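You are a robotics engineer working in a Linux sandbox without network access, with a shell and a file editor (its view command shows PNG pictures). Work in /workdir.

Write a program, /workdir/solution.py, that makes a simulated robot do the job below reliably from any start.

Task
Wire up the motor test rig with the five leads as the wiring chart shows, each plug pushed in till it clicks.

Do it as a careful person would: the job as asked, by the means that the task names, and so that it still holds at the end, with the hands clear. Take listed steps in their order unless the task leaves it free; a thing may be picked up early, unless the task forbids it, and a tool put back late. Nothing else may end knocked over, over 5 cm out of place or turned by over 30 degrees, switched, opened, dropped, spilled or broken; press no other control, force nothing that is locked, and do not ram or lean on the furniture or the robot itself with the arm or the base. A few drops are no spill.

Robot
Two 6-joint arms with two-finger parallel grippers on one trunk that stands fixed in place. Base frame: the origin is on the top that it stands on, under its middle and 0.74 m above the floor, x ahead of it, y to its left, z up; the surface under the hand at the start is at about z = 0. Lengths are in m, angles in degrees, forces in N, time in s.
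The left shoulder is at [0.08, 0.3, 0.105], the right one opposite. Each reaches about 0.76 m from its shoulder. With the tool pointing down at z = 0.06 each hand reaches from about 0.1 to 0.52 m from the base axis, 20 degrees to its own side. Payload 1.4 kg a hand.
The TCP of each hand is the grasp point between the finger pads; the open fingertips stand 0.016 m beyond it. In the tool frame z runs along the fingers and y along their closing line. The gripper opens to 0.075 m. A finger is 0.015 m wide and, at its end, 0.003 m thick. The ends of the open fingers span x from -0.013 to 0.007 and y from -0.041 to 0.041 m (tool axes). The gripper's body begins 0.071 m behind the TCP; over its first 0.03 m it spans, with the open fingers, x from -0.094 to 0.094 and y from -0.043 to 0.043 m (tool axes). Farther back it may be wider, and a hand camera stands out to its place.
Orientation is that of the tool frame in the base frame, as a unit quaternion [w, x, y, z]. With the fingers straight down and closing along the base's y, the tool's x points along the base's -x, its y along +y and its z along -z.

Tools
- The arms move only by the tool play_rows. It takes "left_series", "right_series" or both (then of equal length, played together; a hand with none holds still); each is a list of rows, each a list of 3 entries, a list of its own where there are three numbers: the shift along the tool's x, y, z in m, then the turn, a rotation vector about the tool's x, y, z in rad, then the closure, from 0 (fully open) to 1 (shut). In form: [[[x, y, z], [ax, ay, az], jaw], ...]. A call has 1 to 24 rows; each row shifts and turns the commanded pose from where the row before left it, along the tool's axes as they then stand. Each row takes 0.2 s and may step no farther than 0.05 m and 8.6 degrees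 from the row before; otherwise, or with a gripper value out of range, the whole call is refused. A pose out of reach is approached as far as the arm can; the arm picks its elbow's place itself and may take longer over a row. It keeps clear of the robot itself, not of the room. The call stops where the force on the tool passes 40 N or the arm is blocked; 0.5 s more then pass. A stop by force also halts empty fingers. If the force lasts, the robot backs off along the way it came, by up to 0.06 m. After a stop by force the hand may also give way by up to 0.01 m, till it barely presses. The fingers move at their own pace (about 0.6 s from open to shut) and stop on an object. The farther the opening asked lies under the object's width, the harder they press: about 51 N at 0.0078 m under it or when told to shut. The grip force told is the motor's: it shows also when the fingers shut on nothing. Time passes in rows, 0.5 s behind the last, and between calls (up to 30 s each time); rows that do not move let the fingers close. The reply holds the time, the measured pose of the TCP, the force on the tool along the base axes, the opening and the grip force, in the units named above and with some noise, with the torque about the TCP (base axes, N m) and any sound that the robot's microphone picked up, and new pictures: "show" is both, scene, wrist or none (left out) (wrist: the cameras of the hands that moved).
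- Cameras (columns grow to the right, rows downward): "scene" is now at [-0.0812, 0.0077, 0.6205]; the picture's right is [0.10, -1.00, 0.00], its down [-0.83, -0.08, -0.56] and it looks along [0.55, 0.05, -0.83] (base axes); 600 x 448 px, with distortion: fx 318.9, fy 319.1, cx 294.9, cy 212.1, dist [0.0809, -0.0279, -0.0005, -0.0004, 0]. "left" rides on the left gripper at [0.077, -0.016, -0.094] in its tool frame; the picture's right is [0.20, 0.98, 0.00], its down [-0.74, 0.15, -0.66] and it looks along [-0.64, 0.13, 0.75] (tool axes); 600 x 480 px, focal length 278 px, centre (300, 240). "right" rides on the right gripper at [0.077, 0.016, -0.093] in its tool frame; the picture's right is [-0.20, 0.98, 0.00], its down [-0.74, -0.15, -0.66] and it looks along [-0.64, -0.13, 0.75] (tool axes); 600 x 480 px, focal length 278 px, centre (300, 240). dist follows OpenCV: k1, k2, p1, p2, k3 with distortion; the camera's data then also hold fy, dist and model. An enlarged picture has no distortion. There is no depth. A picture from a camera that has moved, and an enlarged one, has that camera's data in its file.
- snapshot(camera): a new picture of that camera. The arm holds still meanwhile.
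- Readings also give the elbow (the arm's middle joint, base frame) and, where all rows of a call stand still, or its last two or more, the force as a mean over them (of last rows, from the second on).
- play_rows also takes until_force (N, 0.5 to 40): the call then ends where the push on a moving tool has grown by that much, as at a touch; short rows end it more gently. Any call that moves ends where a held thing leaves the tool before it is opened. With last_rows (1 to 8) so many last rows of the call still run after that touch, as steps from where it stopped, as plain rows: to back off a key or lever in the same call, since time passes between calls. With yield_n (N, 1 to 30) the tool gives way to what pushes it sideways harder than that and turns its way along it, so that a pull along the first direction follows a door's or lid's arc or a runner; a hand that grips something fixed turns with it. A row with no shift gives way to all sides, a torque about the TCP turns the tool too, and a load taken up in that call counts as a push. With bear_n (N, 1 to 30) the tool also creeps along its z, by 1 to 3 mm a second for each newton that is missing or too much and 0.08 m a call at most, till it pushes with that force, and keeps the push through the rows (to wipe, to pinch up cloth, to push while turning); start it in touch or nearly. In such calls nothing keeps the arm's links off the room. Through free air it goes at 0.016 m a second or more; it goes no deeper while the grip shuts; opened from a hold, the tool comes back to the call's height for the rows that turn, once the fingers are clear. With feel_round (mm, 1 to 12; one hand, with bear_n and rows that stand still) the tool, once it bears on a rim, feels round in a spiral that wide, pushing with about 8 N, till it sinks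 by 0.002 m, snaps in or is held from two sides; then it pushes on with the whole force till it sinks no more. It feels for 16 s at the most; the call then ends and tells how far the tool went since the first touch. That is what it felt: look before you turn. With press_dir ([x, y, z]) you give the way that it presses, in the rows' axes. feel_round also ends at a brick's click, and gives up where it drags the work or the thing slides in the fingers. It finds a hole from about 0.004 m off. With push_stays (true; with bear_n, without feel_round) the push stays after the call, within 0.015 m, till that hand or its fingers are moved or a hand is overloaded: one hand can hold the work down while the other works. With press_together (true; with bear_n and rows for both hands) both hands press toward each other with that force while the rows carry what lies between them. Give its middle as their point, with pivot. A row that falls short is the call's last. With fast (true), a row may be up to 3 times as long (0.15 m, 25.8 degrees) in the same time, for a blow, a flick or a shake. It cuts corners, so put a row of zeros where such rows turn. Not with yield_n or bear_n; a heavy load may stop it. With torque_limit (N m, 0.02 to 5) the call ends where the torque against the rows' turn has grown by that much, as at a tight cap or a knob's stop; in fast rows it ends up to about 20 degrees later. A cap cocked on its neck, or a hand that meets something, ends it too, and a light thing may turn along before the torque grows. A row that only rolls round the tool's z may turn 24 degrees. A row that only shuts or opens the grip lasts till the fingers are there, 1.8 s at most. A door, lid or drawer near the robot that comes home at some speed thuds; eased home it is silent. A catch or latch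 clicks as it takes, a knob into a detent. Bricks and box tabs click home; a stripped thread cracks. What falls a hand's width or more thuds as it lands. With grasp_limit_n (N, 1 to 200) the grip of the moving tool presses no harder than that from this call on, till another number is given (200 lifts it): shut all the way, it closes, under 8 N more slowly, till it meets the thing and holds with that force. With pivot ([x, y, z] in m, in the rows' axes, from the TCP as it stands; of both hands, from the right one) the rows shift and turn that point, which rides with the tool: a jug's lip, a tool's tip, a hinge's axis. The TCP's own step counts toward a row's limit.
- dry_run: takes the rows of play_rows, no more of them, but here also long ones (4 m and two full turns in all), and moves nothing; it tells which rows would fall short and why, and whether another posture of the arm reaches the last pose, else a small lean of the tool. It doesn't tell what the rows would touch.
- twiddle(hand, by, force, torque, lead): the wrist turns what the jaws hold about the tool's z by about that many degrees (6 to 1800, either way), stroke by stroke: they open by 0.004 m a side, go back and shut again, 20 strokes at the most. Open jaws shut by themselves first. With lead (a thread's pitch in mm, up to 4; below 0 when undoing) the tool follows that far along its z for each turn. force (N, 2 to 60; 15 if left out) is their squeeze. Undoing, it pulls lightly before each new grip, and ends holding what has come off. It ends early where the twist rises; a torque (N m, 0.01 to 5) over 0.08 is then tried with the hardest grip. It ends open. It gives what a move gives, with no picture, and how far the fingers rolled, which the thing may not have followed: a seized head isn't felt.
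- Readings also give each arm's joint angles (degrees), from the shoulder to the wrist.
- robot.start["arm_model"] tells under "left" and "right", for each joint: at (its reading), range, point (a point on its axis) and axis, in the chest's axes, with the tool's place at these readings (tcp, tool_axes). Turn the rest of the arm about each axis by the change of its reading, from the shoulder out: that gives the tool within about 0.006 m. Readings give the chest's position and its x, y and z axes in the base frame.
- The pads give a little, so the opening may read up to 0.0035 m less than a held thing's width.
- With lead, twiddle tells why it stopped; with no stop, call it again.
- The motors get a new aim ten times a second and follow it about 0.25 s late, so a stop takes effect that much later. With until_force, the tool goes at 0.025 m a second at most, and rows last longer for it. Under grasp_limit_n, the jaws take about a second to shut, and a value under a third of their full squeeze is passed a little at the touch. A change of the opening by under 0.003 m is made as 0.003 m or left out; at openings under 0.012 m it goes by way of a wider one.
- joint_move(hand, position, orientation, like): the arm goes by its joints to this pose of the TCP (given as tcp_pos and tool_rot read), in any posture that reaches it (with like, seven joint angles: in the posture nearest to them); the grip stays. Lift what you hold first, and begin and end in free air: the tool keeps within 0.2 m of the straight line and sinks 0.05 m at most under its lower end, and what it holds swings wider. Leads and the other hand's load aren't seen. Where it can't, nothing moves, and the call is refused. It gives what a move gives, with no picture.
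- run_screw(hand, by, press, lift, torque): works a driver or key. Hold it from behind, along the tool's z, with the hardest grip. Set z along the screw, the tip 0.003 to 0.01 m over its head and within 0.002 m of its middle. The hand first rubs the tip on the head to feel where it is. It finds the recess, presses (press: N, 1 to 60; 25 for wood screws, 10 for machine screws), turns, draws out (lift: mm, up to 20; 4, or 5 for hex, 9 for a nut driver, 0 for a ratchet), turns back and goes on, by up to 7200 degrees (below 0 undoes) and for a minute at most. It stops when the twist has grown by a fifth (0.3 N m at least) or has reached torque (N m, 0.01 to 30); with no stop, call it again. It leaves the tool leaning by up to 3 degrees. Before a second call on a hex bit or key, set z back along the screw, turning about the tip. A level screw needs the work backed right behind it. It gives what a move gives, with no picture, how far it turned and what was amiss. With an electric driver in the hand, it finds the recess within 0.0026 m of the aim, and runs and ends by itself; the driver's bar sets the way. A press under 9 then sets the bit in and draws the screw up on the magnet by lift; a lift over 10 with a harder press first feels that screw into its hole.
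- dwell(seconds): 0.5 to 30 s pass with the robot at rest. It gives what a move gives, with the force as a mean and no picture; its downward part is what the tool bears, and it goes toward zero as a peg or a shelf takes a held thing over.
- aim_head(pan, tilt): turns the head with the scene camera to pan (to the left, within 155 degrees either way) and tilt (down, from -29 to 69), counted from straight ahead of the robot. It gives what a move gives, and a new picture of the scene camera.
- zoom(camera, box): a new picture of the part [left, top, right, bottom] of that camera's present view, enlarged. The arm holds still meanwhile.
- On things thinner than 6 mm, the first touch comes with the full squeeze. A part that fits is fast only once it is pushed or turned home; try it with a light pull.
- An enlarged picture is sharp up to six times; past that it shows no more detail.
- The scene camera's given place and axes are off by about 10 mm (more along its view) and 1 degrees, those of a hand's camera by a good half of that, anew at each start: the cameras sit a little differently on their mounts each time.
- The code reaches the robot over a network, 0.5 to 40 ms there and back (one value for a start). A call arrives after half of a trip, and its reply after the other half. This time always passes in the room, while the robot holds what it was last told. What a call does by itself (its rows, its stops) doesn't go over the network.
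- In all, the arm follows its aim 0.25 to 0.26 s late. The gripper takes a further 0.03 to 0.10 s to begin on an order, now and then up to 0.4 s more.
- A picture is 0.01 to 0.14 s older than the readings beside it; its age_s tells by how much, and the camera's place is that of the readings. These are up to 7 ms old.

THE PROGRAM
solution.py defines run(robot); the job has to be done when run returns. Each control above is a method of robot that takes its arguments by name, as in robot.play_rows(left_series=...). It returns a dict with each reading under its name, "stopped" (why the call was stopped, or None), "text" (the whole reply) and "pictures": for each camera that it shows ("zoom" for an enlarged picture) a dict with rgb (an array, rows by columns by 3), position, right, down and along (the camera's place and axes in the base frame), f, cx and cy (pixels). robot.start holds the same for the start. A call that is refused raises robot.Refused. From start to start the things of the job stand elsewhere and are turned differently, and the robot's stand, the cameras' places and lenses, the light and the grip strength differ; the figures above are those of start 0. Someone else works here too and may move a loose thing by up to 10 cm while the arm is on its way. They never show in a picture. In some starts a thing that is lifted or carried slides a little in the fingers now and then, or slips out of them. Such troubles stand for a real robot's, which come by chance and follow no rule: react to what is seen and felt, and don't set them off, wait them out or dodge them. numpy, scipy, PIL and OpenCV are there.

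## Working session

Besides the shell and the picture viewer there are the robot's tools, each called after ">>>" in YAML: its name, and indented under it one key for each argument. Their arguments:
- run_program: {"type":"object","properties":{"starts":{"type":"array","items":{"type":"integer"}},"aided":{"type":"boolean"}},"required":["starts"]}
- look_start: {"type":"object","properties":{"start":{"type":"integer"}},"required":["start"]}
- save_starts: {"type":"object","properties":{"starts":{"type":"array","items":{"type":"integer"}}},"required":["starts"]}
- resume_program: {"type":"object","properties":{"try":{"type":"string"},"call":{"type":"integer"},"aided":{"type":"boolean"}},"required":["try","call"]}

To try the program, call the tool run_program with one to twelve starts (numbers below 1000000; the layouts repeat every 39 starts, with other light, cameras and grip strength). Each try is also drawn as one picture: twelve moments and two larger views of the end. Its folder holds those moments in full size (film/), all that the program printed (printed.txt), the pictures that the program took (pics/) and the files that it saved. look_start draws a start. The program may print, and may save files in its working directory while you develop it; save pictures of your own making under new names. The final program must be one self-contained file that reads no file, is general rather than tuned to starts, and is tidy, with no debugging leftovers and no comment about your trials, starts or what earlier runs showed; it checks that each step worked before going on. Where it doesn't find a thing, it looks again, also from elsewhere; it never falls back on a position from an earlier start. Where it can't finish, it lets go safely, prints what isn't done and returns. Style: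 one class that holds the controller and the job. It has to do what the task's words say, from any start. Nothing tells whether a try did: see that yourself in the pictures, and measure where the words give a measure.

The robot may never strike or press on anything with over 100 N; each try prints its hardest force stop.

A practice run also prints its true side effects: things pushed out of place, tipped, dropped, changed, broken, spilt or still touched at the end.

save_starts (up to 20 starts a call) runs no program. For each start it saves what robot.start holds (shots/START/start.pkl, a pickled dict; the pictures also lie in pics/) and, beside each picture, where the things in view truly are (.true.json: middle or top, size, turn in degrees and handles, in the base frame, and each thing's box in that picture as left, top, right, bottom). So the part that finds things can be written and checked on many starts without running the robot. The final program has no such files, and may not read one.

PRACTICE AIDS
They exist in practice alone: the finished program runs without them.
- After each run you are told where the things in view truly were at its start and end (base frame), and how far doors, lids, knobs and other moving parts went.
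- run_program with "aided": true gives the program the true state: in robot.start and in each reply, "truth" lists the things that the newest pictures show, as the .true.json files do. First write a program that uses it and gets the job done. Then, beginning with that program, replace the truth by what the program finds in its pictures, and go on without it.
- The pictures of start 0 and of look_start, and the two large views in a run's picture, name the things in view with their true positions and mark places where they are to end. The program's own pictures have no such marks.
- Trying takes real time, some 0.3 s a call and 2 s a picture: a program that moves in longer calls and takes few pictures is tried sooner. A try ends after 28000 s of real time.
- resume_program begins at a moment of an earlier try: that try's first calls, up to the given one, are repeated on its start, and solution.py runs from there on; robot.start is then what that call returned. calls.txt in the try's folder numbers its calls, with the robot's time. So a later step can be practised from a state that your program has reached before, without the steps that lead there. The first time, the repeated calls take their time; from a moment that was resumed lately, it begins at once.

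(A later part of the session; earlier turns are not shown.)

```bash
cd /workdir && cat part2.py
```

```text
class Wiring:
    """The controller of both arms, and the job."""

    def __init__(self, robot):
        self.robot = robot
        self.arms = [Record(name=name, side=side, chain=make_chain(robot.start, name), jaw=0.0, rig=None,
                            correction=np.eye(4), white=None, held=None, sag=np.zeros(6), lag=LAG) for name, side in (("left", 1), ("right", -1))]
        self.take_readings(robot.start)
        for arm in self.arms:
            arm.aim = arm.tool
            arm.mount = inverse(arm.tool) @ make_view(robot.start["pictures"][arm.name], arm.white).camera
        self.rig, self.labels, self.seated = None, [], set()

    # Readings and moves

    def take_readings(self, reply):
        for arm in self.arms:
            w, x, y, z = reply[arm.name + "_tool_rot"]
            arm.tool = pose(Rotation.from_quat([x, y, z, w]).as_matrix(), reply[arm.name + "_tcp_pos"])
            arm.joints, _ = joints_for(arm.chain, arm.tool, np.array(reply[arm.name + "_joint angles"])[JOINTS] * DEG)
            arm.force = np.array(reply[arm.name + "_wrist_force"])
            arm.opening = reply[arm.name + "_grip_width"]
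        self.clicked = any(sound in reply["text"].partition("heard:")[2] for sound in ("snap", "click"))

    def play(self, arm, aims, step=0.04):
        """Leads the arm's aim through these poses in straight lines."""
        rows = []
        for aim in aims:
            change = inverse(arm.aim) @ aim
            spin = turn_of(change[:3, :3])
            count = int(max(np.linalg.norm(change[:3, 3]) / step, np.linalg.norm(spin) / (8 * DEG))) + 1
            rows += [[(turn(spin * k / count).T @ change[:3, 3] / count).tolist(), (spin / count).tolist(), arm.jaw]
                     for k in range(count)]
            arm.aim = aim
        for first in range(0, len(rows), 24):
            reply = self.robot.play_rows(**{arm.name + "_series": rows[first:first + 24]})
            self.take_readings(reply)
            if reply["stopped"] or "out of reach" in reply["text"]:
                arm.aim = arm.tool
                raise Setback(f"the {arm.name} arm was stopped: {reply['stopped'] or 'out of reach'}")

    def go(self, arm, *path, step=0.04):
        """Moves along a path and eases into its end, aiming beyond it by as much as each joint lags."""
        joints = arm.joints
        for tool in path:
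            before, (joints, _) = joints, joints_for(arm.chain, tool, joints)
        way, old = joints - before, arm.joints
        sense = np.tanh(way / (0.15 * DEG))
        aim = joints + arm.sag + sense * arm.lag
        length = np.linalg.norm(twist(forward(arm.chain, before)[0], path[-1]) * (1, 1, 1, 0.2, 0.2, 0.2))
        shares = [left / length for left in np.array([24, 12, 5, 1.5]) * MM if left < length] + [0]
        self.play(arm, [*path[:-1], *(forward(arm.chain, aim - share * way)[0] for share in shares)], step)
        if np.linalg.norm(arm.force) < 4:
            moved = (abs(way) > 0.4 * DEG) & (abs(arm.joints - old) > 0.2 * DEG)
            short = np.clip(joints - arm.joints, -DEG, DEG) * moved
            arm.sag = arm.sag + 0.45 * short
            arm.lag = np.clip(arm.lag + 0.2 * sense * short, 0.4 * LAG, 1.8 * LAG)

    def set_opening(self, arm, opening):
        arm.jaw = float(1 - opening / FULL_OPENING)
        self.play(arm, [arm.aim] * 3)

    def reset_aim(self, arm, tool):
        """Goes to a pose in free air by the joints, after which the arm's aim is known again."""
        x, y, z, w = Rotation.from_matrix(tool[:3, :3]).as_quat().tolist()
        self.take_readings(self.robot.joint_move(hand=arm.name, position=tool[:3, 3].tolist(), orientation=[w, x, y, z]))
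        arm.aim = tool

    def park(self, arm):
        home = hand_pose((0.26, arm.side * 0.47, 0.21), arm.side * 30 * DEG, 10 * DEG)
        if np.linalg.norm(arm.tool[:3, 3] - home[:3, 3]) > 0.03:
            self.go(arm, shift(max(0.15 - arm.tool[2, 3], 0) * UP) @ arm.tool, home)

    # Looking

    def zoom(self, camera, uv, power, size):
        half = np.array(size) / power / 2
        uv = np.clip(uv, half, size - half)
        return self.robot.zoom(camera=camera, box=np.concatenate([uv - half, uv + half]).tolist())["pictures"]["zoom"]

    def look(self, arm, point, power):
        """A view from the hand's camera, enlarged about a point of the base frame."""
        lens = self.robot.start["pictures"][arm.name]
        cam = apply(inverse(arm.tool @ arm.mount), point)
        uv = cam[:2] / max(cam[2], 0.01) * lens["f"] + (lens["cx"], lens["cy"])
        picture = self.zoom(arm.name, uv, power, lens["rgb"].shape[1::-1])
        view = make_view(picture, arm.white, arm.correction)
        view.tool, view.opening = view.camera @ inverse(arm.mount), arm.opening
        return view

    def overlook(self, point, power):
        """A view from the head's camera, enlarged about a point of the base frame."""
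        picture = self.zoom("scene", pixels(self.scene, np.eye(4), point), power, self.scene.rgb.shape[1::-1])
        return make_view(picture, self.scene.white)

    def calibrate_camera(self, arm):
        """Finds how the hand's camera sits, from where it shows the open fingers' ends."""
        views = []
        for k in range(6):
            self.go(arm, hand_pose((0.25 - 0.012 * k, arm.side * (0.27 - 0.035 * (k % 3)), 0.13), 0, 5 * DEG))
            views.append(self.look(arm, apply(arm.tool, HEEL - 10 * MM * UP), 2))
            arm.white = views[-1].white = find_white(views[0].rgb[:200])
            tips = find_fingertips(views[-2:]) if k else None
            if tips is None:
                continue
            view = views[-2]
            ends = HEEL + np.array([[-0.3, -1.5, -0.3], [-0.3, 1.5, -0.3]]) * MM + np.outer((-0.5, 0.5), view.opening * LEFT)
            marks = point_marks(view, ends, tips, np.full(2, 4.0), np.zeros(2))
            eye, sigma = arm.mount[:3, 3], np.array([8 * MM] * 3 + [0.5 * DEG] * 3)
            delta = solve_pose([marks], view.tool, eye, sigma, np.zeros(6), 100)
            if (abs(delta) < 3.5 * sigma).all():
                mount = inverse(nudged(np.eye(4), eye, delta)) @ arm.mount
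                arm.correction, arm.mount = inverse(arm.mount) @ mount, mount
                return
        raise Setback(f"the {arm.name} camera does not show the fingers")

    def find_rig(self):
        """Finds the boxes with the head's camera and learns their labels."""
        sigma = np.array([0.06, 0.06, 0.012, 0.02, 0.02, 0.1])
        ahead = [self.overlook((0.39, y, 0.03), 3) for y in (0.17, -0.02, -0.2)]
        guesses = sorted(itertools.product((0.39, 0.33, 0.45), np.arange(-0.15, 0.26, 0.05)),
                         key=lambda g: np.hypot(3 * (g[0] - 0.39), g[1] - 0.06))
        for x, y in guesses:
            fit = fit_rig(ahead, shift((x, y, 0)), [], SOCKETS, np.zeros(3), sigma, 0.045)
            if len(fit.rims) >= 7:
                break
        else:
            raise Setback("the rig is not in sight")
        views = [self.overlook(apply(fit.pose, on_face(y, SOCKET_Z)), 6) for y in (0.112, 0.0, -0.105, -0.2)]
        self.rig = fit_rig(views, fit.pose, [], SOCKETS, np.zeros(3), sigma).pose
        self.labels = learn_labels(views, self.rig)
        for arm in self.arms:
            arm.rig = shift(-self.rig[2, 3] * UP) @ levelled(self.rig)

    def open_sockets(self):
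        return [socket for socket in SOCKETS if socket not in self.seated]

    def track_rig(self, arm, socket, power, doubt, reach=0.0):
        """Corrects where the rig stands in an arm's readings, which are off by an amount that varies."""
        view = self.look(arm, apply(arm.rig @ seat_of(socket), (0, 0, -5 * MM)), power)
        sigma = np.repeat(doubt, 3) * np.repeat((MM, DEG), 3)
        fit = fit_rig([view], arm.rig, self.labels, self.open_sockets(), seat_of(socket)[:3, 3], sigma, reach)
        if len(fit.rims) + len(fit.labels) < (2 if reach > 0.02 else 1):
            raise Setback(f"the {arm.name} camera does not show {socket}")
        arm.rig = fit.pose

    def survey(self, colour):
        """The loose plugs of one colour that the head's camera shows, as poses in the rig's frame."""
        found = []
        for y in (0.17, -0.03, -0.25):
            view = self.overlook(apply(self.rig, (-0.1, y, 0)), 2.6)
            for score, plug in spot_plugs(view, self.rig, colour, (-0.1, y), (0.2, 0.22)):
                fit = fit_plug(view, plug, colour, (3, 3, 2, 3, 3, 10), (3, 2, 1.5, 1))
                if score > 0.7 and fit.agree > 0.45:
                    found.append((score + fit.agree, inverse(self.rig) @ fit.pose))
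        plugs = []
        for _, plug in sorted(found, key=lambda f: -f[0]):
            middle = apply(plug, -12 * MM * AHEAD)
            if clearance(middle[None], BOXES) > 0 and middle[0] < 0.06:
                if all(np.linalg.norm(middle - apply(other, -12 * MM * AHEAD)) > 0.012 for other in plugs):
                    plugs.append(plug)
        return plugs

    # Planning

    def obstacles(self):
        plugs = [apply(seat_of(s), plug_for(s).body * [[-1.4, -0.5, -0.5], [0, 0.5, 0.5]]) for s in self.seated]
        return np.array([*BOXES, *MOTOR, *plugs])

    def room(self, tool, opening):
        """How far the hand stays from the boxes and the seated plugs, at a pose in the rig's frame."""
        return clearance(apply(tool, hand_points(opening)), self.obstacles())

    def reaches(self, arm, tools):
        """Whether an arm gets through these poses of the rig's frame, with some travel left in each joint."""
        path = [arm.aim] + [arm.rig @ tool for tool in tools]
        if min(slack(arm.chain, tool) for tool in path[1:]) < 5 * DEG:
            return False
        changes = [inverse(a) @ b for a, b in zip(path, path[1:])]
        rows = [[change[:3, 3].tolist(), turn_of(change[:3, :3]).tolist(), arm.jaw] for change in changes]
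        return "short" not in self.robot.dry_run(**{arm.name + "_series": rows})["text"]

    def can_take(self, arm, plug, colour, grip):
        tool = levelled(plug) @ grip
        behind = levelled(plug) @ shift(-12 * MM * AHEAD) @ grip
        return (self.room(tool, PLUGS[colour].body[1] + 14 * MM) > 5 * MM
                and self.reaches(arm, [shift(0.13 * UP) @ tool, shift(0.06 * UP) @ behind, behind]))

    def choose_end(self, colour, plugs):
        """The plug to take next and its socket: left goes to left, and no plug passes its lead's other one."""
        sockets = [s for s in self.open_sockets() if SOCKETS[s][1] == colour]
        if len(sockets) == 1 or len(plugs) == 1:
            return plugs[0], min(sockets, key=lambda s: abs(SOCKETS[s][0] - plugs[0][1, 3]))
        left, right = sorted(plugs[:2], key=lambda plug: -apply(plug, -0.03 * AHEAD)[1])
        spans = SOCKETS[sockets[0]][0] - right[1, 3], left[1, 3] - SOCKETS[sockets[1]][0]
        first = min((0, 1), key=lambda k: spans[k] if spans[k] > 0.015 else 1 - spans[k])
        return (left, right)[first], sockets[first]

    def arms_for(self, y):
        return sorted(self.arms, key=lambda arm: -arm.side * apply(self.rig, y * LEFT)[1])

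    # Fetching a plug

    def sight_plug(self, arm, plug, colour, reach):
        """Finds a lying plug with the hand's camera, within reach of where it is expected."""
        view = self.look(arm, apply(plug, -12 * MM * AHEAD), 2.5)
        bench = shift(-PLUGS[colour].body[2] / 2 * UP) @ levelled(plug)
        spots = [spot for _, spot in spot_plugs(view, bench, colour, (-0.012, 0), (reach + 0.03, reach + 0.03))
                 if np.linalg.norm(twist(spot, plug)[:2]) < reach and spot[:3, 0] @ plug[:3, 0] > 0.7]
        fits = [fit_plug(view, spot, colour, (6, 6, 6, 8, 6, 12), (4, 3, 2, 1.5, 1, 0.7)) for spot in spots]
        if not fits or max(fit.agree for fit in fits) < 0.5:
            raise Setback(f"the {colour} plug is not where it was")
        return upright(max(fits, key=lambda fit: fit.agree).pose, colour)

    def follow_plug(self, arm, plug, colour):
        view = self.look(arm, apply(plug, -12 * MM * AHEAD), 4)
        fit = best_fit(view, plug, colour, (4, 4, 4, 3, 3, 4))
        if fit.agree < 0.45:
            raise Setback(f"the {colour} plug is not where it was")
        return upright(fit.pose, colour)

    def fetch(self, arm, plug, colour, grip):
        """Takes a plug, whose pose in the rig's frame is known roughly, and lifts it off the bench."""
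        plug = arm.rig @ levelled(plug)
        arm.jaw = float(1 - (PLUGS[colour].body[1] + 14 * MM) / FULL_OPENING)
        self.go(arm, shift(0.13 * UP) @ plug @ grip, shift(0.06 * UP) @ plug @ grip)
        plug = self.sight_plug(arm, plug, colour, 0.035)
        self.go(arm, shift(0.014 * UP) @ plug @ grip)
        plug = self.follow_plug(arm, plug, colour)
        self.go(arm, shift(0.5 * MM * UP) @ plug @ grip, step=0.01)
        plug = self.follow_plug(arm, plug, colour)
        self.set_opening(arm, 0)
        if abs(arm.opening + 1.5 * MM - PLUGS[colour].body[1]) > 2 * MM:
            raise Setback(f"the fingers did not close on the {colour} plug")
        arm.held = Record(colour=colour, pose=inverse(arm.tool) @ plug)
        back = max(apply(inverse(arm.rig) @ plug, nose_of(colour))[0] + 0.055, 0) * -arm.rig[:3, 0]
        self.go(arm, shift(back + 0.012 * UP) @ arm.tool, shift(back + 0.05 * UP) @ arm.tool, step=0.025)

    def check_hold(self, arm):
        """Measures how the plug sits between the fingers."""
        held = arm.held
        view = self.look(arm, apply(arm.tool @ held.pose, -14 * MM * AHEAD), 4.5)
        axis = unit(held.pose[:3, 0] * (1, 0, 1))
        start = pose(np.array([axis, LEFT, np.cross(axis, LEFT)]).T, held.pose[:3, 3] * (1, 0, 1))
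        fit = best_fit(view, view.tool @ start, held.colour, (3, 1, 3, 1.5, 5, 1.5))
        if fit.agree < 0.5:
            raise Setback(f"the {held.colour} plug is not seen between the fingers")
        held.pose = inverse(view.tool) @ fit.pose

    def lay_down(self, arm, place):
        """Lays the held plug on the bench at a pose of the rig's frame, and lets go."""
        tool = arm.rig @ place @ inverse(arm.held.pose)
        self.go(arm, shift(0.04 * UP) @ tool, shift(2 * MM * UP) @ tool, step=0.03)
        self.let_go(arm)

    def let_go(self, arm):
        self.set_opening(arm, arm.opening + 13 * MM)
        arm.held = None
        self.go(arm, shift(0.035 * UP - 0.008 * arm.rig[:3, 0]) @ arm.tool)

    def relocate(self, plug, colour, socket):
        """Lays a plug that cannot go to its socket in one grip where it can."""
        y = plug[1, 3] + np.clip(SOCKETS[socket][0] - plug[1, 3], -0.07, 0.07)
        turns = sorted(np.arange(-4, 5) * 25 * DEG, key=abs)
        for yaw, backward, tilt in itertools.product(turns, (False, True), np.array([30, 20, 10, 0]) * DEG):
            grip = grip_pose(colour, tilt, backward)
            place = pose(turn(yaw * UP), (-0.065, y, PLUGS[colour].body[2] / 2))
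            for arm in self.arms_for(plug[1, 3]):
                if self.can_take(arm, place, colour, grip) and self.can_take(arm, plug, colour, grip):
                    self.fetch(arm, plug, colour, grip)
                    return self.lay_down(arm, place)
        raise Setback(f"no arm can take the {colour} plug")

    # Plugging in

    def tool_for(self, arm, socket, tip, lean=0.0):
        """The tool's pose that holds the plug's tip at this offset from the socket's mouth, leaning by a share."""
        plug = pose(turn(lean * LEAN * (1, 1, arm.side)), tip) @ shift(-nose_of(arm.held.colour))
        return arm.rig @ seat_of(socket) @ plug @ inverse(arm.held.pose)

    def tip_of(self, arm, socket):
        return apply(inverse(arm.rig @ seat_of(socket)) @ arm.tool @ arm.held.pose, nose_of(arm.held.colour))

    def bear(self, arm, steps):
        """Plays steps (tool pose, force at the tip, way that the tip is to go), the last two in the rig's axes.

        The joints are springs, so each is aimed beyond its place by what it needs to give that force.
        """
        tool, jacobian = forward(arm.chain, arm.joints)
        lever = tool[:3, :3] @ apply(arm.held.pose, nose_of(arm.held.colour))
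        at_tip = arm.rig[:3, :3].T @ (jacobian[:3] + np.cross(jacobian[3:].T, lever).T)
        per_way = np.linalg.inv(np.vstack([at_tip, jacobian[3:]]))[:, :3]
        joints, aims = arm.joints, []
        for tool, force, way in steps:
            before, (joints, _) = joints, joints_for(arm.chain, tool, joints)
            sense = np.tanh((joints - before + per_way @ unit(way) * MM) / (0.1 * DEG))
            aims.append(forward(arm.chain, joints + arm.sag + sense * arm.lag + force @ at_tip / STIFFNESS)[0])
        self.play(arm, aims)

    def enter(self, arm, socket):
        """Sets the nose's leading corner into the hole, slides it against the hole's corner, and straightens."""
        corner = np.array([0, arm.side, 1.0])
        start, slant = -1.3 * MM * corner, unit(corner)
        self.go(arm, self.tool_for(arm, socket, start - 15 * MM * AHEAD, 1))
        self.track_rig(arm, socket, 2, (4, 0.7), 0.012)
        self.check_hold(arm)
        if self.room(inverse(arm.rig) @ self.tool_for(arm, socket, nose_of(arm.held.colour)), arm.opening) < MM:
            raise Setback(f"the {arm.held.colour} plug sits too far back in the fingers")
        self.go(arm, self.tool_for(arm, socket, start - 6 * MM * AHEAD, 1))
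        self.track_rig(arm, socket, 2, (2, 0.7), 0.008)
        shares = (0.2, 0.4, 0.6, 0.8, 1, 1)
        touch = [(self.tool_for(arm, socket, start + x * MM * AHEAD, 1), force * AHEAD, AHEAD)
                 for x, force in ((-3, 0), (-1, 0), (0, 0), (0.5, 1), (0.5, 2), (0.5, 2))]
        slide = [(self.tool_for(arm, socket, start * (1 - k) + 0.7 * MM * AHEAD, 1), 2.5 * AHEAD + 4 * k * slant,
                  corner + 0.3 * AHEAD) for k in shares]
        straighten = [(self.tool_for(arm, socket, (0.7 + k) * MM * AHEAD, 1 - k), (3 + 2 * k) * AHEAD + 2.8 * (1 - k) * slant,
                       AHEAD) for k in shares]
        self.bear(arm, touch + slide + straighten)

    def push(self, arm, socket):
        """Pushes straight on, ever harder, till the plug clicks. Gives up if the nose is not in the hole."""
        anchor, axis, last = self.tool_for(arm, socket, np.zeros(3)), arm.rig[:3, 0], 5
        start = apply(anchor @ arm.held.pose, nose_of(arm.held.colour))
        for force in (11, 17, 22, 27, 32):
            depth = (apply(arm.tool @ arm.held.pose, nose_of(arm.held.colour)) - start) @ axis
            tool = shift(axis * (depth + MM)) @ anchor
            self.bear(arm, [(tool, f * AHEAD, AHEAD) for f in ((last + force) / 2, force, force)])
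            last = force
            if self.clicked:
                return True
            self.track_rig(arm, socket, 2, (3, 0.7), 0.008)
            tip = self.tip_of(arm, socket)
            if tip[0] < (1 if force < 12 else 2) * MM or np.hypot(*tip[1:]) > 2.5 * MM:
                break
        return False

    def relax(self, arm):
        self.play(arm, [forward(arm.chain, arm.joints + arm.sag)[0]] * 2)

    def back_out(self, arm):
        tool, axis = arm.tool, arm.rig[:3, 0]
        self.bear(arm, [(shift(-k * MM * axis) @ tool, 0 * AHEAD, -AHEAD) for k in (0, 0, 2, 5, 9, 14, 20, 26)])

    def plug_in(self, arm, socket):
        self.check_hold(arm)
        self.go(arm, shift(0.015 * UP) @ arm.tool, self.tool_for(arm, socket, np.array([-0.05, 0, 0.035])),
                self.tool_for(arm, socket, np.array([-0.042, 0, 0.015]), 1))
        self.track_rig(arm, socket, 1.3, (15, 3), 0.04)
        for _ in range(4):
            self.enter(arm, socket)
            if self.push(arm, socket):
                self.seated.add(socket)
                self.relax(arm)
                return self.let_go(arm)
            self.back_out(arm)
        raise Setback(f"the {arm.held.colour} plug does not go into {socket}")

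    # The job

    def prepare(self):
        for arm in self.arms:
            self.reset_aim(arm, hand_pose((0.3, arm.side * 0.29, 0.15), 0, 5 * DEG))
            self.calibrate_camera(arm)
            self.park(arm)
        picture = self.robot.aim_head(pan=0, tilt=57)["pictures"]["scene"]
        self.scene = make_view(picture, find_white(picture["rgb"][220:340, 160:440]))
        self.find_rig()
        for arm, socket in zip(self.arms, ("tester A", "tester SENSOR")):
            self.go(arm, arm.rig @ seat_of(socket) @ hand_pose((-0.08, 0, 0.07), 0, 20 * DEG))
            self.track_rig(arm, socket, 1.3, (15, 3), 0.045)
            self.park(arm)

    def wire_next(self):
        """Does the next step: one plug goes to its socket, or to a better place on the bench."""
        colour = next(c for c in ORDER if any(SOCKETS[s][1] == c for s in self.open_sockets()))
        plugs = self.survey(colour)
        if not plugs:
            raise Setback(f"no {colour} plug is in sight")
        plug, socket = self.choose_end(colour, plugs)
        grip = grip_pose(colour)
        for arm in self.arms_for((plug[1, 3] + SOCKETS[socket][0]) / 2):
            way_in = [seat_of(socket) @ shift(offset) @ grip for offset in ((-0.06, 0, 0.035), (0, 0, 0))]
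            if self.can_take(arm, plug, colour, grip) and self.reaches(arm, way_in):
                self.fetch(arm, plug, colour, grip)
                return self.plug_in(arm, socket)
        self.relocate(plug, colour, socket)

    def recover(self, arm):
        """Lays down what the hand still holds, and takes the hand out of the way."""
        if arm.held and arm.opening > 4 * MM:
            plug = inverse(arm.rig) @ arm.tool @ arm.held.pose
            if plug[0, 3] > -0.025:
                self.back_out(arm)
            place = levelled(plug)
            place[:3, 3] = min(plug[0, 3], -0.06), plug[1, 3], PLUGS[arm.held.colour].body[2] / 2
            self.go(arm, shift(min(place[0, 3] - plug[0, 3] + 0.01, 0) * arm.rig[:3, 0]) @ arm.tool)
            self.lay_down(arm, place)
        elif arm.tool[2, 3] < 0.1:
            self.let_go(arm)
        arm.held = None
        self.park(arm)
        self.reset_aim(arm, arm.tool)

    def run(self):
        self.prepare()
        for _ in range(30):
            if not self.open_sockets():
                break
            try:
                self.wire_next()
                for arm in self.arms:
                    self.park(arm)
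            except Setback as setback:
                print(setback)
                for arm in self.arms:
                    self.recover(arm)
        if self.open_sockets():
            print("not plugged in:", ", ".join(self.open_sockets()))


def best_fit(view, start, colour, sigma):
    """Fits a plug from a few guesses round the expected pose, till one is well confirmed."""
    best = None
    for offset in np.array([(0, 0, 0), (3, 0, 1), (-3, 0, -1), (0, 0, 2), (0, 0, -2), (0, 2, 0), (0, -2, 0)]) * MM:
        fit = fit_plug(view, start @ shift(offset), colour, sigma, (2.5, 2, 1.5, 1, 0.7, 0.5))
        best = fit if best is None or fit.agree > best.agree else best
        if best.agree > 0.8:
            break
    return best


def upright(plug, colour):
    """A plug's pose with its y level (a round one) or its z upward (a flat one), which looks the same."""
    if PLUGS[colour] is ROUND:
        across = unit(np.cross(UP, plug[:3, 0]))
        return pose(np.array([plug[:3, 0], across, np.cross(plug[:3, 0], across)]).T, plug[:3, 3])
    return plug if plug[2, 2] > 0 else plug @ pose(turn(np.pi * AHEAD))
```

```bash
cd /workdir && cat spy.py full.py ex.py
```

```text
"""dev only: logs what job.py does"""
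import sys,glob,pickle,functools,time,os
import numpy as np, cv2
from PIL import Image
import job
from job import *
np.set_printoptions(precision=1,suppress=True,linewidth=220)
_f=open('dev.txt','w'); N=[0]; PIC=[0]
def log(*a): print(f'{N[0]:4d}',*a,file=_f,flush=True)
def eul(T): return Rotation.from_matrix(T[:3,:3]).as_euler('xyz',degrees=True)
def show(T): return f'{T[:3,3]*1e3}{eul(T)}'
class Spy:
    def __init__(s,robot): s._r=robot; s.start=robot.start; s.Refused=robot.Refused; s.last=robot.start
    def __getattr__(s,name):
        def call(**k):
            o=getattr(s._r,name)(**k); N[0]+=1
            if 'left_tcp_pos' in o: s.last=o
            known=('every row','left hand would','right hand would','time:','left_','right_','chest','head','left joints','right joints','taken')
            extra=[l for l in o['text'].split('\n') if not l.startswith(known) and 'times; it has' not in l and l]
            if extra: log('   #',extra)
            return o
        return call
def wrap(owner,name,after):
    fn=getattr(owner,name)
    @functools.wraps(fn)
    def w(*a,**k):
        r=fn(*a,**k); after(r,*a,**k); return r
    setattr(owner,name,w)
def keep(tag,im):
    os.makedirs('dbg',exist_ok=True); Image.fromarray(im).save(f'dbg/{N[0]:04d}_{tag}.jpg',quality=88)
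def bright(view): return ((np.clip(view.rgb,0,255)/255)**0.7*255).astype(np.uint8).copy()
def dots(im,m,T):
    for p,w,q in zip(pixels(m.view,T,m.points),m.weight,m.found):
        p,q=(tuple(int(c) for c in np.clip(a,-1e3,2e3)*16) for a in (p,q))
        cv2.circle(im,p,14,(0,255,0) if w>0 else (255,0,255),-1,cv2.LINE_AA,4)
        if w>0: cv2.line(im,p,q,(0,255,255),1,cv2.LINE_AA,4)
def after_plug(r,view,start,colour,*a):
    if hasattr(view,'tool'):
        log('    plug',colour,'%.2f'%r.agree,show(r.pose),'in grip',show(grip_pose(colour)@inverse(view.tool)@r.pose))
        im=bright(view)
        if r.marks: dots(im,r.marks,r.pose)
        keep('plug',im)
def after_rig(r,views,*a):
    if hasattr(views[0],'tool'):
        log('    rig',show(r.pose),'rims',''.join(sorted(s[0]+s.split()[1][0] for s in r.rims)),'labels',''.join(sorted(s[0]+s.split()[1][0] for s in r.labels)))
        im=bright(views[0])
        for m in r.edges+r.words: dots(im,m,r.pose)
        keep('rig',im)
wrap(job,'best_fit',after_plug); wrap(job,'fit_rig',after_rig)
wrap(Wiring,'calibrate_camera',lambda r,s,arm:log('mount',arm.name,arm.mount[:3,3]*1e3,turn_of(arm.correction[:3,:3])/DEG))
wrap(Wiring,'find_rig',lambda r,s:log('scene rig',show(s.rig)))
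wrap(Wiring,'go',lambda r,s,arm,*p,**k:log('  go',arm.name,p[-1][:3,3]*1e3,'miss',twist(p[-1],arm.tool)*([1e3]*3+[57.3]*3),'F',arm.force,'w %.1f'%(arm.opening*1e3)))
def save(w,tag=''):
    d={k:v for k,v in w.__dict__.items() if k!='robot'}
    pickle.dump((N[0],d,w.robot.start),open(f'state_{N[0]}.pkl','wb')); log('STATE',tag)
def restore(robot,path):
    w=Wiring.__new__(Wiring); N[0],d,start=pickle.load(open('/workdir/runs/'+path,'rb')); w.__dict__.update(d)
    w.robot=Spy(robot); w.robot.start=start; return w
def keep_view(r,s,arm,*a):
    os.makedirs('views',exist_ok=True)
    pickle.dump(dict(rgb=r.rgb.astype(np.uint8),f=r.f,centre=r.centre,camera=r.camera,tool=r.tool,opening=r.opening,held=arm.held,rig=arm.rig,arm=arm.name,white=r.white),open(f'views/{N[0]:04d}.pkl','wb'))
wrap(Wiring,'look',keep_view)
def load_view(path):
    d=pickle.load(open(path,'rb')); v=make_view(dict(rgb=d['rgb'],f=d['f'],cx=d['centre'][0]+.5,cy=d['centre'][1]+.5,position=d['camera'][:3,3],right=d['camera'][:3,0],down=d['camera'][:3,1],along=d['camera'][:3,2]),find_white(pickle.load(open([f for f in sorted(glob.glob(os.path.dirname(path)+'/*.pkl'))][0 if d['arm']=='left' else 2],'rb'))['rgb'][:200]) if d.get('white') is None else d['white'])
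    v.tool,v.opening,v.held,v.rig,v.arm=d['tool'],d['opening'],d['held'],d['rig'],d['arm']; return v

def before(owner,name,fn0):
    fn=getattr(owner,name)
    @functools.wraps(fn)
    def w(*a,**k):
        fn0(*a,**k); return fn(*a,**k)
    setattr(owner,name,w)
def tiplog(tag):
    def f(r,s,arm,socket,*a):
        if arm.held:
            T=inverse(arm.rig@seat_of(socket))@arm.tool@arm.held.pose
            log('   '+tag,socket,np.round(s.tip_of(arm,socket)*1e3,2).tolist(),eul(T),'F',arm.force)
    return f
wrap(Wiring,'track_rig',tiplog('tip'))
wrap(Wiring,'push',lambda r,s,arm,socket:log('PUSH',socket,r,'F',arm.force))
wrap(Wiring,'survey',lambda r,s,c,*a:log('survey',c,[show(p) for p in r]))
wrap(Wiring,'sight_plug',lambda r,s,arm,plug,*a:log('   sight off',twist(plug,r)*([1e3]*3+[57.3]*3)))
before(Wiring,'fetch',lambda s,arm,plug,colour,grip:log('FETCH',arm.name,colour,show(plug),'grip',eul(grip)))
before(Wiring,'plug_in',lambda s,arm,socket:(log('PLUG IN',arm.name,socket),save(s)))
before(Wiring,'relocate',lambda s,plug,colour,socket:log('RELOCATE',colour,socket))
before(Wiring,'wire_next',lambda s:save(s))
job.print=lambda *a:log('PRINT',*a)
def keep_scene(r,s,*a): keep('scene',r.rgb.astype(np.uint8))
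wrap(Wiring,'overlook',keep_scene)
import sys; sys.path.insert(0,'/workdir')
from spy import *
def run(robot):
    w=Wiring(Spy(robot)); w.run(); print('seated',len(w.seated)); w.overlook(apply(w.rig,(-0.05,-0.04,0)),2.2)
from spy import *
def tipof(w,arm,socket,power=2):
    view,fit=w.track_rig(arm,socket,power,(3,0.7),0.008)
    T=inverse(arm.rig@seat_of(socket))@view.tool@arm.held.pose
    t=apply(T,plug_for(socket).nose[0]*AHEAD)
    log('TIP',np.round(t*1e3,2).tolist(),eul(T),'F',arm.force,'c-q',(joints_for(arm.chain,arm.aim,arm.joints)[0]-arm.joints)/DEG); return t
def readtip(w,arm,socket,tag=''):
    T=inverse(arm.rig@seat_of(socket))@arm.tool@arm.held.pose
    t=apply(T,plug_for(socket).nose[0]*AHEAD)
    log('   read',tag,np.round(t*1e3,2).tolist(),eul(T),'F',arm.force,'q',np.round(arm.joints/DEG,2).tolist()); return t
def jt(w,arm,socket):
    T,J=forward(arm.chain,arm.joints); r=T[:3,:3]@apply(arm.held.pose,plug_for(socket).nose[0]*AHEAD)
    Jv=J[:3]+np.cross(J[3:].T,r).T
    R=arm.rig[:3,:3].T
    return np.vstack([R@Jv,R@J[3:]])
def cmd(w,arm,cs): w.play(arm,[forward(arm.chain,c)[0] for c in cs])
def toolat(w,arm,S,tip,lean=(0,0,0)):
    return arm.rig@seat_of(S)@pose(turn(np.array(lean)*DEG),np.array(tip)*MM)@shift(-plug_for(S).nose[0]*AHEAD)@inverse(arm.held.pose)
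def bear(w,arm,S,steps):
    J=jt(w,arm,S); cs=[]; prev=arm.joints
    for tool,F,d in steps:
        q,_=joints_for(arm.chain,tool,prev)
        way=np.linalg.solve(J,np.r_[unit(np.array(d,float)),0,0,0])*MM+(q-prev); prev=q
        cs.append(q+arm.sag+arm.lag*np.tanh(way/(0.1*DEG))+J[:3].T@np.array(F)/STIFFNESS)
    cmd(w,arm,cs)
def trial(w,arm,S,err,lean=(0,6,-4),off=1.3,side=4):
    lean=np.array(lean,float); u=np.array([0,-np.sign(lean[2]),np.sign(lean[1])]); e=np.r_[0,err]
    w.go(arm,toolat(w,arm,S,(-14,0,0)+e-u*off,lean)); tipof(w,arm,S); w.check_hold(arm)
    w.go(arm,toolat(w,arm,S,(-6,0,0)+e-u*off,lean)); tipof(w,arm,S)
    a=toolat(w,arm,S,(0.5,0,0)+e-u*off,lean)
    bear(w,arm,S,[(toolat(w,arm,S,(x,0,0)+e-u*off,lean),(f,0,0),AHEAD) for x,f in ((-3,0),(-1,0),(0,0),(0.5,1),(0.5,2))]); t0=tipof(w,arm,S)
    bear(w,arm,S,[(toolat(w,arm,S,(0.7,0,0)+e-u*off*(1-k),lean),2.5*AHEAD+unit(u)*side*k,u+0.3*AHEAD) for k in (0.2,0.4,0.6,0.8,1,1)]); t1=tipof(w,arm,S)
    bear(w,arm,S,[(toolat(w,arm,S,t1/MM+AHEAD*k,lean*(1-k)),(3+2*k)*AHEAD+unit(u)*side*(1-k)*0.7,AHEAD) for k in (0.2,0.4,0.6,0.8,1,1)]); t2=tipof(w,arm,S)
    log('RESULT',err,np.round(t0*1e3,2).tolist(),np.round(t1*1e3,2).tolist(),np.round(t2*1e3,2).tolist())
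    bear(w,arm,S,[(toolat(w,arm,S,t2/MM-AHEAD*k),(0,0,0),-AHEAD) for k in (0,2,4,8)])
```

```bash
cd /workdir && sed -n 325,375p part1.py; sed -n 1,90p runs/025_start0/dev.txt | cut -c1-220; cat mont.py
```

```text
    valid = (cv2.blur(inside.astype(np.float32), size) > 0.99) & (spread > 25)
    a, b = size[1] // 2, size[0] // 2
    return cv2.matchTemplate(patch, label.patch, cv2.TM_CCOEFF_NORMED) * valid[a:-a, b:-b]


def peaks_of(score, least, size=21):
    rows, columns = np.nonzero((score > least) & (score == cv2.dilate(score, np.ones((size, size)))))
    return sorted(zip(score[rows, columns], rows, columns), reverse=True)


def landmark_candidates(view, rig, labels, rims, reach):
    """Spots on the front plane that look like a rim or a label: (model place, seen place, score), as y + iz."""
    found = []
    for label in labels:
        score = match_label(view, rig, label, reach) if label.coarse else None
        for value, row, column in peaks_of(score, 0.55)[:3] if score is not None else ():
            at = complex(label.y, LABEL_Z)
            found.append((at, at + complex(column - len(score) // 2, row - len(score) // 2) * TEXEL, value))
    step, middle = 0.4 * MM, complex(-0.035, SOCKET_Z)
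    flat, inside = face_patch(view, rig, middle.real, middle.imag, (0.225 + reach, reach + 6 * MM), step)
    flat = cv2.GaussianBlur(flat, (0, 0), 0.7)
    valid = inside & (cv2.blur(flat ** 2, (21, 15)) - cv2.blur(flat, (21, 15)) ** 2 > 9)
    for plug in (ROUND, POWER, SENSOR):
        a, b = plug.rim
        best = np.zeros_like(flat)
        for sy, sz in ((1, 1), (0.9, 0.86), (1.1, 1.14)):
            ny, nz = int((a + 3 * MM) / step), int((b + 2.6 * MM) / step)
            ty, tz = np.meshgrid(np.arange(-ny, ny + 1) * step / sy, np.arange(-nz, nz + 1) * step / sz)
            away = np.hypot(ty, tz) - a if plug is ROUND else np.maximum(abs(ty) - a, abs(tz) - b)
            template = np.exp(-0.5 * (away / (0.55 * MM)) ** 2) - 0.15 * (away < 0)
            score = cv2.matchTemplate(flat, template.astype(np.float32), cv2.TM_CCOEFF_NORMED)
            best = np.maximum(best, np.pad(score, ((nz, nz), (ny, ny))))
        for value, row, column in peaks_of(best * valid, 0.5)[:10]:
            seen = middle + complex(column - flat.shape[1] // 2, row - flat.shape[0] // 2) * step
            places = [complex(SOCKETS[s][0], SOCKET_Z) for s in rims if plug_for(s) is plug]
            found += [(at, seen, value) for at in places if abs(at - seen) < 1.4 * reach]
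    return found


def match_landmarks(view, rig, labels, rims, reach):
    """The largest set of landmark candidates that fit the rig's layout together, as marks."""
    found = landmark_candidates(view, rig, labels, rims, reach)
    if len(found) < 2:
        return None
    model, seen, score = (np.array(column) for column in zip(*found))
    best, chosen = 0.0, None
    for i, j in itertools.combinations(range(len(found)), 2):
        span = model[j] - model[i]
        if not 0 < abs(span) < 0.16:
            continue
        gain = (seen[j] - seen[i]) / span
   2   go left [250. 270. 130.] miss [-0.7 -0.3 -0.3  0.1 -0.6  0.1] F [1.5 0.  0.7] w 75.0
   4   go left [238. 235. 130.] miss [ 0.1  1.8  0.2 -0.1  0.2 -0.2] F [1.6 1.  0.3] w 75.0
   5 mount left [ 85.4 -12.2 -99.6] [0.  0.1 0.1]
   6   go left [260. 470. 210.] miss [ 2.  -0.2 -2.1 -0.7  0.6 -0.3] F [-1.3 -2.1 -2.1] w 75.0
   8   go right [ 250. -270.  130.] miss [-1.3 -0.9  0.4  0.  -0.3  0. ] F [ 1.7 -0.5  0.4] w 75.0
  10   go right [ 238. -235.  130.] miss [-0.6 -0.6 -0.3  0.   0.2 -0.3] F [1.1 0.1 0.9] w 75.0
  11 mount right [  87.2   17.9 -100.5] [ 0.   0.  -0.2]
  12   go right [ 260. -470.  210.] miss [ 0.8  0.7 -2.3  0.5  0.4  0.5] F [-1.5  2.  -1.1] w 75.0
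  20 scene rig [372.   64.6  -1.9][ 0.4 -0.5 -0.3]
  21   go left [292.1  93.1 105.8] miss [-4.6  2.9  3.  -0.4 -0.3  0.4] F [-1.   1.2  0.5] w 75.0
  22     rig [385.7  68.1  -4.8][-1.2  0.5 -1.4] rims mSsOtAtBtCtPtS labels mSsOtAtBtCtPtS
  23   go left [260. 470. 210.] miss [ 0.7  1.1 -1.3 -0.4  0.4 -0.1] F [-1.  -1.2 -1.6] w 75.0
  24   go right [291.6   4.1 105.8] miss [-4.  -4.3 -6.8 -1.2  0.8 -0.3] F [-1.4 -1.5 -0.3] w 75.0
  25     rig [400.   62.7   4.4][ 0.9 -1.6 -5.4] rims mAmBmCtAtCtPtS labels mAmBmCtCtPtS
  26   go right [ 260. -470.  210.] miss [-3.6  2.9  1.4 -0.1 -0.2  0.1] F [-0.7  0.8 -0.7] w 75.0
  26 STATE 
  29 survey white ['[-32.9 -31.8   4.2][  1.3   1.2 -10.4]', '[-38.8 -79.9   4.3][ 0.5  1.3 -7.5]']
  31 FETCH left white [-32.9 -31.8   4.2][  1.3   1.2 -10.4] grip [180.  30. 180.]
  32   go left [326.8  42.7  73. ] miss [ 0.5 -3.2  5.1 -0.9 -0.1 -0.8] F [0.  0.  1.8] w 29.5
  33    sight off [ 0.9  2.4  2.8  1.1  2.5 -0.6]
  34   go left [328.4  45.1  31. ] miss [ 0.6  0.1  1.6 -0.  -0.2 -0. ] F [-0.2  0.4  0.6] w 29.5
  35     plug white 0.91 [353.3  40.8   3.2][ -0.6   2.7 -11.9] in grip [  0.9   0.7 -15.8][-0.  -0.   0.4]
  36   go left [328.6  46.1  17.4] miss [ 0.1 -1.7  1.8 -0.5 -0.2 -0.2] F [0.2 0.1 1. ] w 29.5
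  37     plug white 0.86 [353.7  40.2   2.9][ -0.7   1.7 -12.1] in grip [ 0.9  1.1 -2.8][ 0.3 -0.6 -0.1]
  39   go left [298.   44.7  69.6] miss [-2.   2.4 -8.1  0.7  1.2 -0.3] F [0.6 0.  0.3] w 13.8
  39 PLUG IN left tester SENSOR
  39 STATE 
  40     plug white 0.92 [316.9  41.4  46.2][ -1.2   3.6 -14.5] in grip [-2.7 -1.4 -1.6][-0.6  0.3 -2.1]
  41   go left [314.   12.7  64.9] miss [ 2.6 -3.9  1.2 -1.  -0.9  0. ] F [-1.4  1.  -0.8] w 13.8
  42     rig [399.2  75.9  -9.7][1.1 1.8 3.7] rims tAtBtP labels tAtBtP
  42    tip tester SENSOR [-59.86, -5.2, 22.66] [-3.1  3.4 -9.3] F [-1.4  1.  -0.8]
  43   go left [360.8  12.5  42.1] miss [-3.4  1.4  0.5  0.3  0.6 -0.4] F [-2.5  1.6 -0.9] w 13.8
  44     rig [393.1  74.7  -4.9][0.2 1.7 1.9] rims tAtB labels tAtS
  44    tip tester SENSOR [-10.26, 0.15, -6.79] [ 1.   6.8 -2.5] F [-2.5  1.6 -0.9]
  45     plug white 0.91 [376.7  13.8  25.9][ 1.1  8.6 -0.7] in grip [-3.6 -1.6 -1.3][-0.7  0.5 -2.3]
  46   go left [362.5  13.7  47.1] miss [-5.1  2.1 -4.6  0.9  1.7 -0.2] F [ 1.3 -2.   0.3] w 13.8
  47     rig [392.4  73.7  -3.7][-0.3  1.6  0.9] rims tAtB labels tBtS
  47    tip tester SENSOR [-9.47, 1.74, -8.47] [ 1.1  7.9 -3. ] F [ 1.3 -2.   0.3]
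  50     rig [393.5  73.5  -3.4][-0.5  1.2  0.3] rims tAtB labels tBtS
  50    tip tester SENSOR [-7.48, 1.65, -8.51] [0.8 2.9 0.2] F [-7.8 -1.4 -0.5]
  50 PUSH tester SENSOR False F [-7.8 -1.4 -0.5]
  52   go left [351.8  13.9  49.2] miss [ 1.8  0.9 -0.4  0.1 -0.3  0.4] F [-1.6  1.5 -1.3] w 13.8
  53     rig [390.5  72.7  -4.1][-0.7  1.6 -0.7] rims tAtBtCtS labels tS
  53    tip tester SENSOR [-9.34, 0.31, -0.97] [ 0.   5.2 -2.6] F [-1.6  1.5 -1.3]
  54     plug white 0.91 [373.4  12.9  33.2][-0.8  6.9 -3.2] in grip [-3.9 -1.5 -1.2][-0.9  0.6 -2.2]
  55   go left [357.5  13.9  48.6] miss [-1.   1.2 -0.4  0.2  0.  -0. ] F [-1.8  1.5 -0.6] w 13.8
  56     rig [390.7  72.3  -3.7][-0.9  1.7 -0.9] rims tAtBtCtS labels 
  56    tip tester SENSOR [-7.01, 0.17, -2.33] [ 0.2  6.  -3.8] F [-1.8  1.5 -0.6]
  59     rig [392.9  72.6  -3.3][-1.   1.4 -0.5] rims tAtB labels 
  59    tip tester SENSOR [-6.63, 3.03, -3.86] [ 0.9  2.3 -0.7] F [-9.8  1.2 -0.3]
  59 PUSH tester SENSOR False F [-9.8  1.2 -0.3]
  61   go left [350.8  14.1  49.7] miss [ 2.7 -0.2  1.5 -0.1 -0.2  0.3] F [-2.4  1.6 -2. ] w 13.8
  62     rig [390.6  72.3  -4.1][-0.7  1.6 -0.7] rims tAtBtCtS labels tS
  62    tip tester SENSOR [-9.95, -0.9, 1.39] [-0.5  5.6 -3.5] F [-2.4  1.6 -2. ]
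  63     plug white 0.89 [373.1  11.6  34.8][-1.5  7.1 -4.3] in grip [-3.7 -1.4 -1.2][-1.1  0.5 -1.9]
  64   go left [357.3  13.5  48.7] miss [-0.8 -0.4 -0.3 -0.2  0.1 -0.1] F [-3.   1.1 -0.8] w 13.8
  65     rig [390.3  72.5  -4. ][-1.   1.6 -0.9] rims tAtBtCtS labels 
  65    tip tester SENSOR [-6.32, -2.19, -1.98] [-0.2  6.  -3.9] F [-3.   1.1 -0.8]
  68     rig [392.7  72.6  -3.6][-1.   1.4 -0.5] rims tAtBtCtS labels 
  68    tip tester SENSOR [-6.03, 0.55, -2.87] [ 0.4  2.2 -0.6] F [-8.9  0.4  0.1]
  68 PUSH tester SENSOR False F [-8.9  0.4  0.1]
  70   go left [350.3  14.1  49.5] miss [ 1.  -1.7  0.4 -0.1 -0.2  0. ] F [-1.9  2.3  0. ] w 13.8
  71     rig [390.4  72.4  -4.3][-0.9  1.7 -1. ] rims tAtBtCtS labels 
  71    tip tester SENSOR [-11.46, -2.8, -0.05] [-0.4  5.5 -3.6] F [-1.9  2.3  0. ]
  72     plug white 0.93 [370.8  10.6  33.1][-1.   7.2 -4.5] in grip [-3.6 -1.3 -1.3][-0.8  0.5 -1.7]
  73   go left [356.8  14.   48.8] miss [-0.4 -0.3  0.3  0.1  0.2 -0.2] F [-1.3  2.2 -0.8] w 13.8
  74     rig [390.6  72.5  -3.8][-0.9  1.6 -1. ] rims tAtBtCtS labels 
  74    tip tester SENSOR [-6.64, -1.78, -1.62] [-0.1  6.2 -4.2] F [-1.3  2.2 -0.8]
  77     rig [393.3  72.9  -3.5][-0.7  1.  -0.3] rims tAtB labels tBtS
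  77    tip tester SENSOR [-6.77, 4.42, -3.17] [ 0.9  2.6 -0.5] F [-8.5  1.1 -0.3]
  77 PUSH tester SENSOR False F [-8.5  1.1 -0.3]
  78 PRINT the white plug does not go into tester SENSOR
  79   go left [322.   15.1  44.6] miss [-0.  -1.8 -2.1  0.2  0.3 -0.2] F [ 1.5 -2.3  0. ] w 13.8
  80   go left [310.8  15.   19.1] miss [-3.1  1.3  1.4  0.1  0.9 -0.6] F [0.2 0.9 1.9] w 13.8
  82   go left [299.8  16.   54.6] miss [-0.4 -1.  -1.1  0.2  0.1  0.1] F [ 0.5  0.1 -0.8] w 26.7
  83   go left [260. 470. 210.] miss [-1.9 -0.3  7.8  1.3 -1.2  0.1] F [-1.7 -1.1 -1.3] w 26.7
  85 STATE 
  88 survey white ['[-53.  -56.1   4.5][-0.3  1.4 -3.2]', '[-40.4 -78.7   4.5][ 0.3  1.4 10.1]']
  90 FETCH left white [-53.  -56.1   4.5][-0.3  1.4 -3.2] grip [180.  30. 180.]
  91   go left [314.4  18.9  75.5] miss [-0.8  0.7 -4.9  0.3  1.1 -0.7] F [0.9 0.7 0.7] w 29.7
  92    sight off [  2.7 -24.8   1.5  -0.7   2.7  11.7]
  93   go left [317.9 -10.9  32.1] miss [-0.8  0.2 -2.2 -0.1  0.2 -0.2] F [-0.5  1.8 -0.4] w 29.7
  94     plug white 0.91 [344.9  -8.2   3.1][-0.4  2.8  9.2] in grip [  4.6  -1.  -12.2][ 0.9 -1.2  1.1]
  95   go left [319.9 -12.2  17.4] miss [ 0.8 -0.3 -0.1 -0.2  0.1  0. ] F [-0.2 -0.2  0. ] w 29.7
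  96     plug white 0.80 [345.9  -8.1   3.1][-0.2  1.7  9.2] in grip [ 1.1  0.2 -0.3][ 0.4 -1.1 -0.2]
  98   go left [305.8 -12.5  67.6] miss [-0.4  1.9 -7.   0.9  0.9 -0.2] F [-0.3  0.2 -1.5] w 13.8
  98 PLUG IN left tester SENSOR
  98 STATE 
  99     plug white 0.88 [325.6  -7.9  48.4][0.9 3.9 7.8] in grip [-4.2 -1.2  1.6][ 0.4  0.5 -1.5]
 100   go left [324.3  15.8  62.9] miss [-0.3  1.1  1.6 -0.2 -0.3 -0.1] F [-1.8  1.3 -0.8] w 13.8
import sys,numpy as np
from PIL import Image
def mont(files,out,cols=2,scale=1.0):
    ims=[Image.open(f).convert('RGB') if isinstance(f,str) else Image.fromarray(f) for f in files]
    ims=[i.resize((int(i.width*scale),int(i.height*scale)),Image.LANCZOS) for i in ims] if scale!=1 else ims
    w=max(i.width for i in ims);h=max(i.height for i in ims);rows=(len(ims)+cols-1)//cols
    M=Image.new('RGB',(w*cols,h*rows))
    for k,i in enumerate(ims): M.paste(i,(k%cols*w,k//cols*h))
    M.save(out)
if __name__=='__main__':
    mont(sys.argv[4:],sys.argv[1],int(sys.argv[2]),float(sys.argv[3]))
```

```bash
cd /workdir && d=runs/025_start0/dbg; ls $d | head -40; python3 mont.py m.png 3 0.9 $d/0040_plug.jpg $d/0042_rig.jpg $d/0044_rig.jpg $d/0045_plug.jpg $d/0047_rig.jpg $d/0050_rig.jpg
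```

```text
0014_scene.jpg
0015_scene.jpg
0016_scene.jpg
0017_scene.jpg
0018_scene.jpg
0019_scene.jpg
0020_scene.jpg
0022_rig.jpg
0025_rig.jpg
0027_scene.jpg
0028_scene.jpg
0029_scene.jpg
0035_plug.jpg
0037_plug.jpg
0040_plug.jpg
0042_rig.jpg
0044_rig.jpg
0045_plug.jpg
0047_rig.jpg
0050_rig.jpg
0053_rig.jpg
0054_plug.jpg
0056_rig.jpg
0059_rig.jpg
0062_rig.jpg
0063_plug.jpg
0065_rig.jpg
0068_rig.jpg
0071_rig.jpg
0072_plug.jpg
0074_rig.jpg
0077_rig.jpg
0086_scene.jpg
0087_scene.jpg
0088_scene.jpg
0094_plug.jpg
0096_plug.jpg
0099_plug.jpg
0101_rig.jpg
0103_rig.jpg
```

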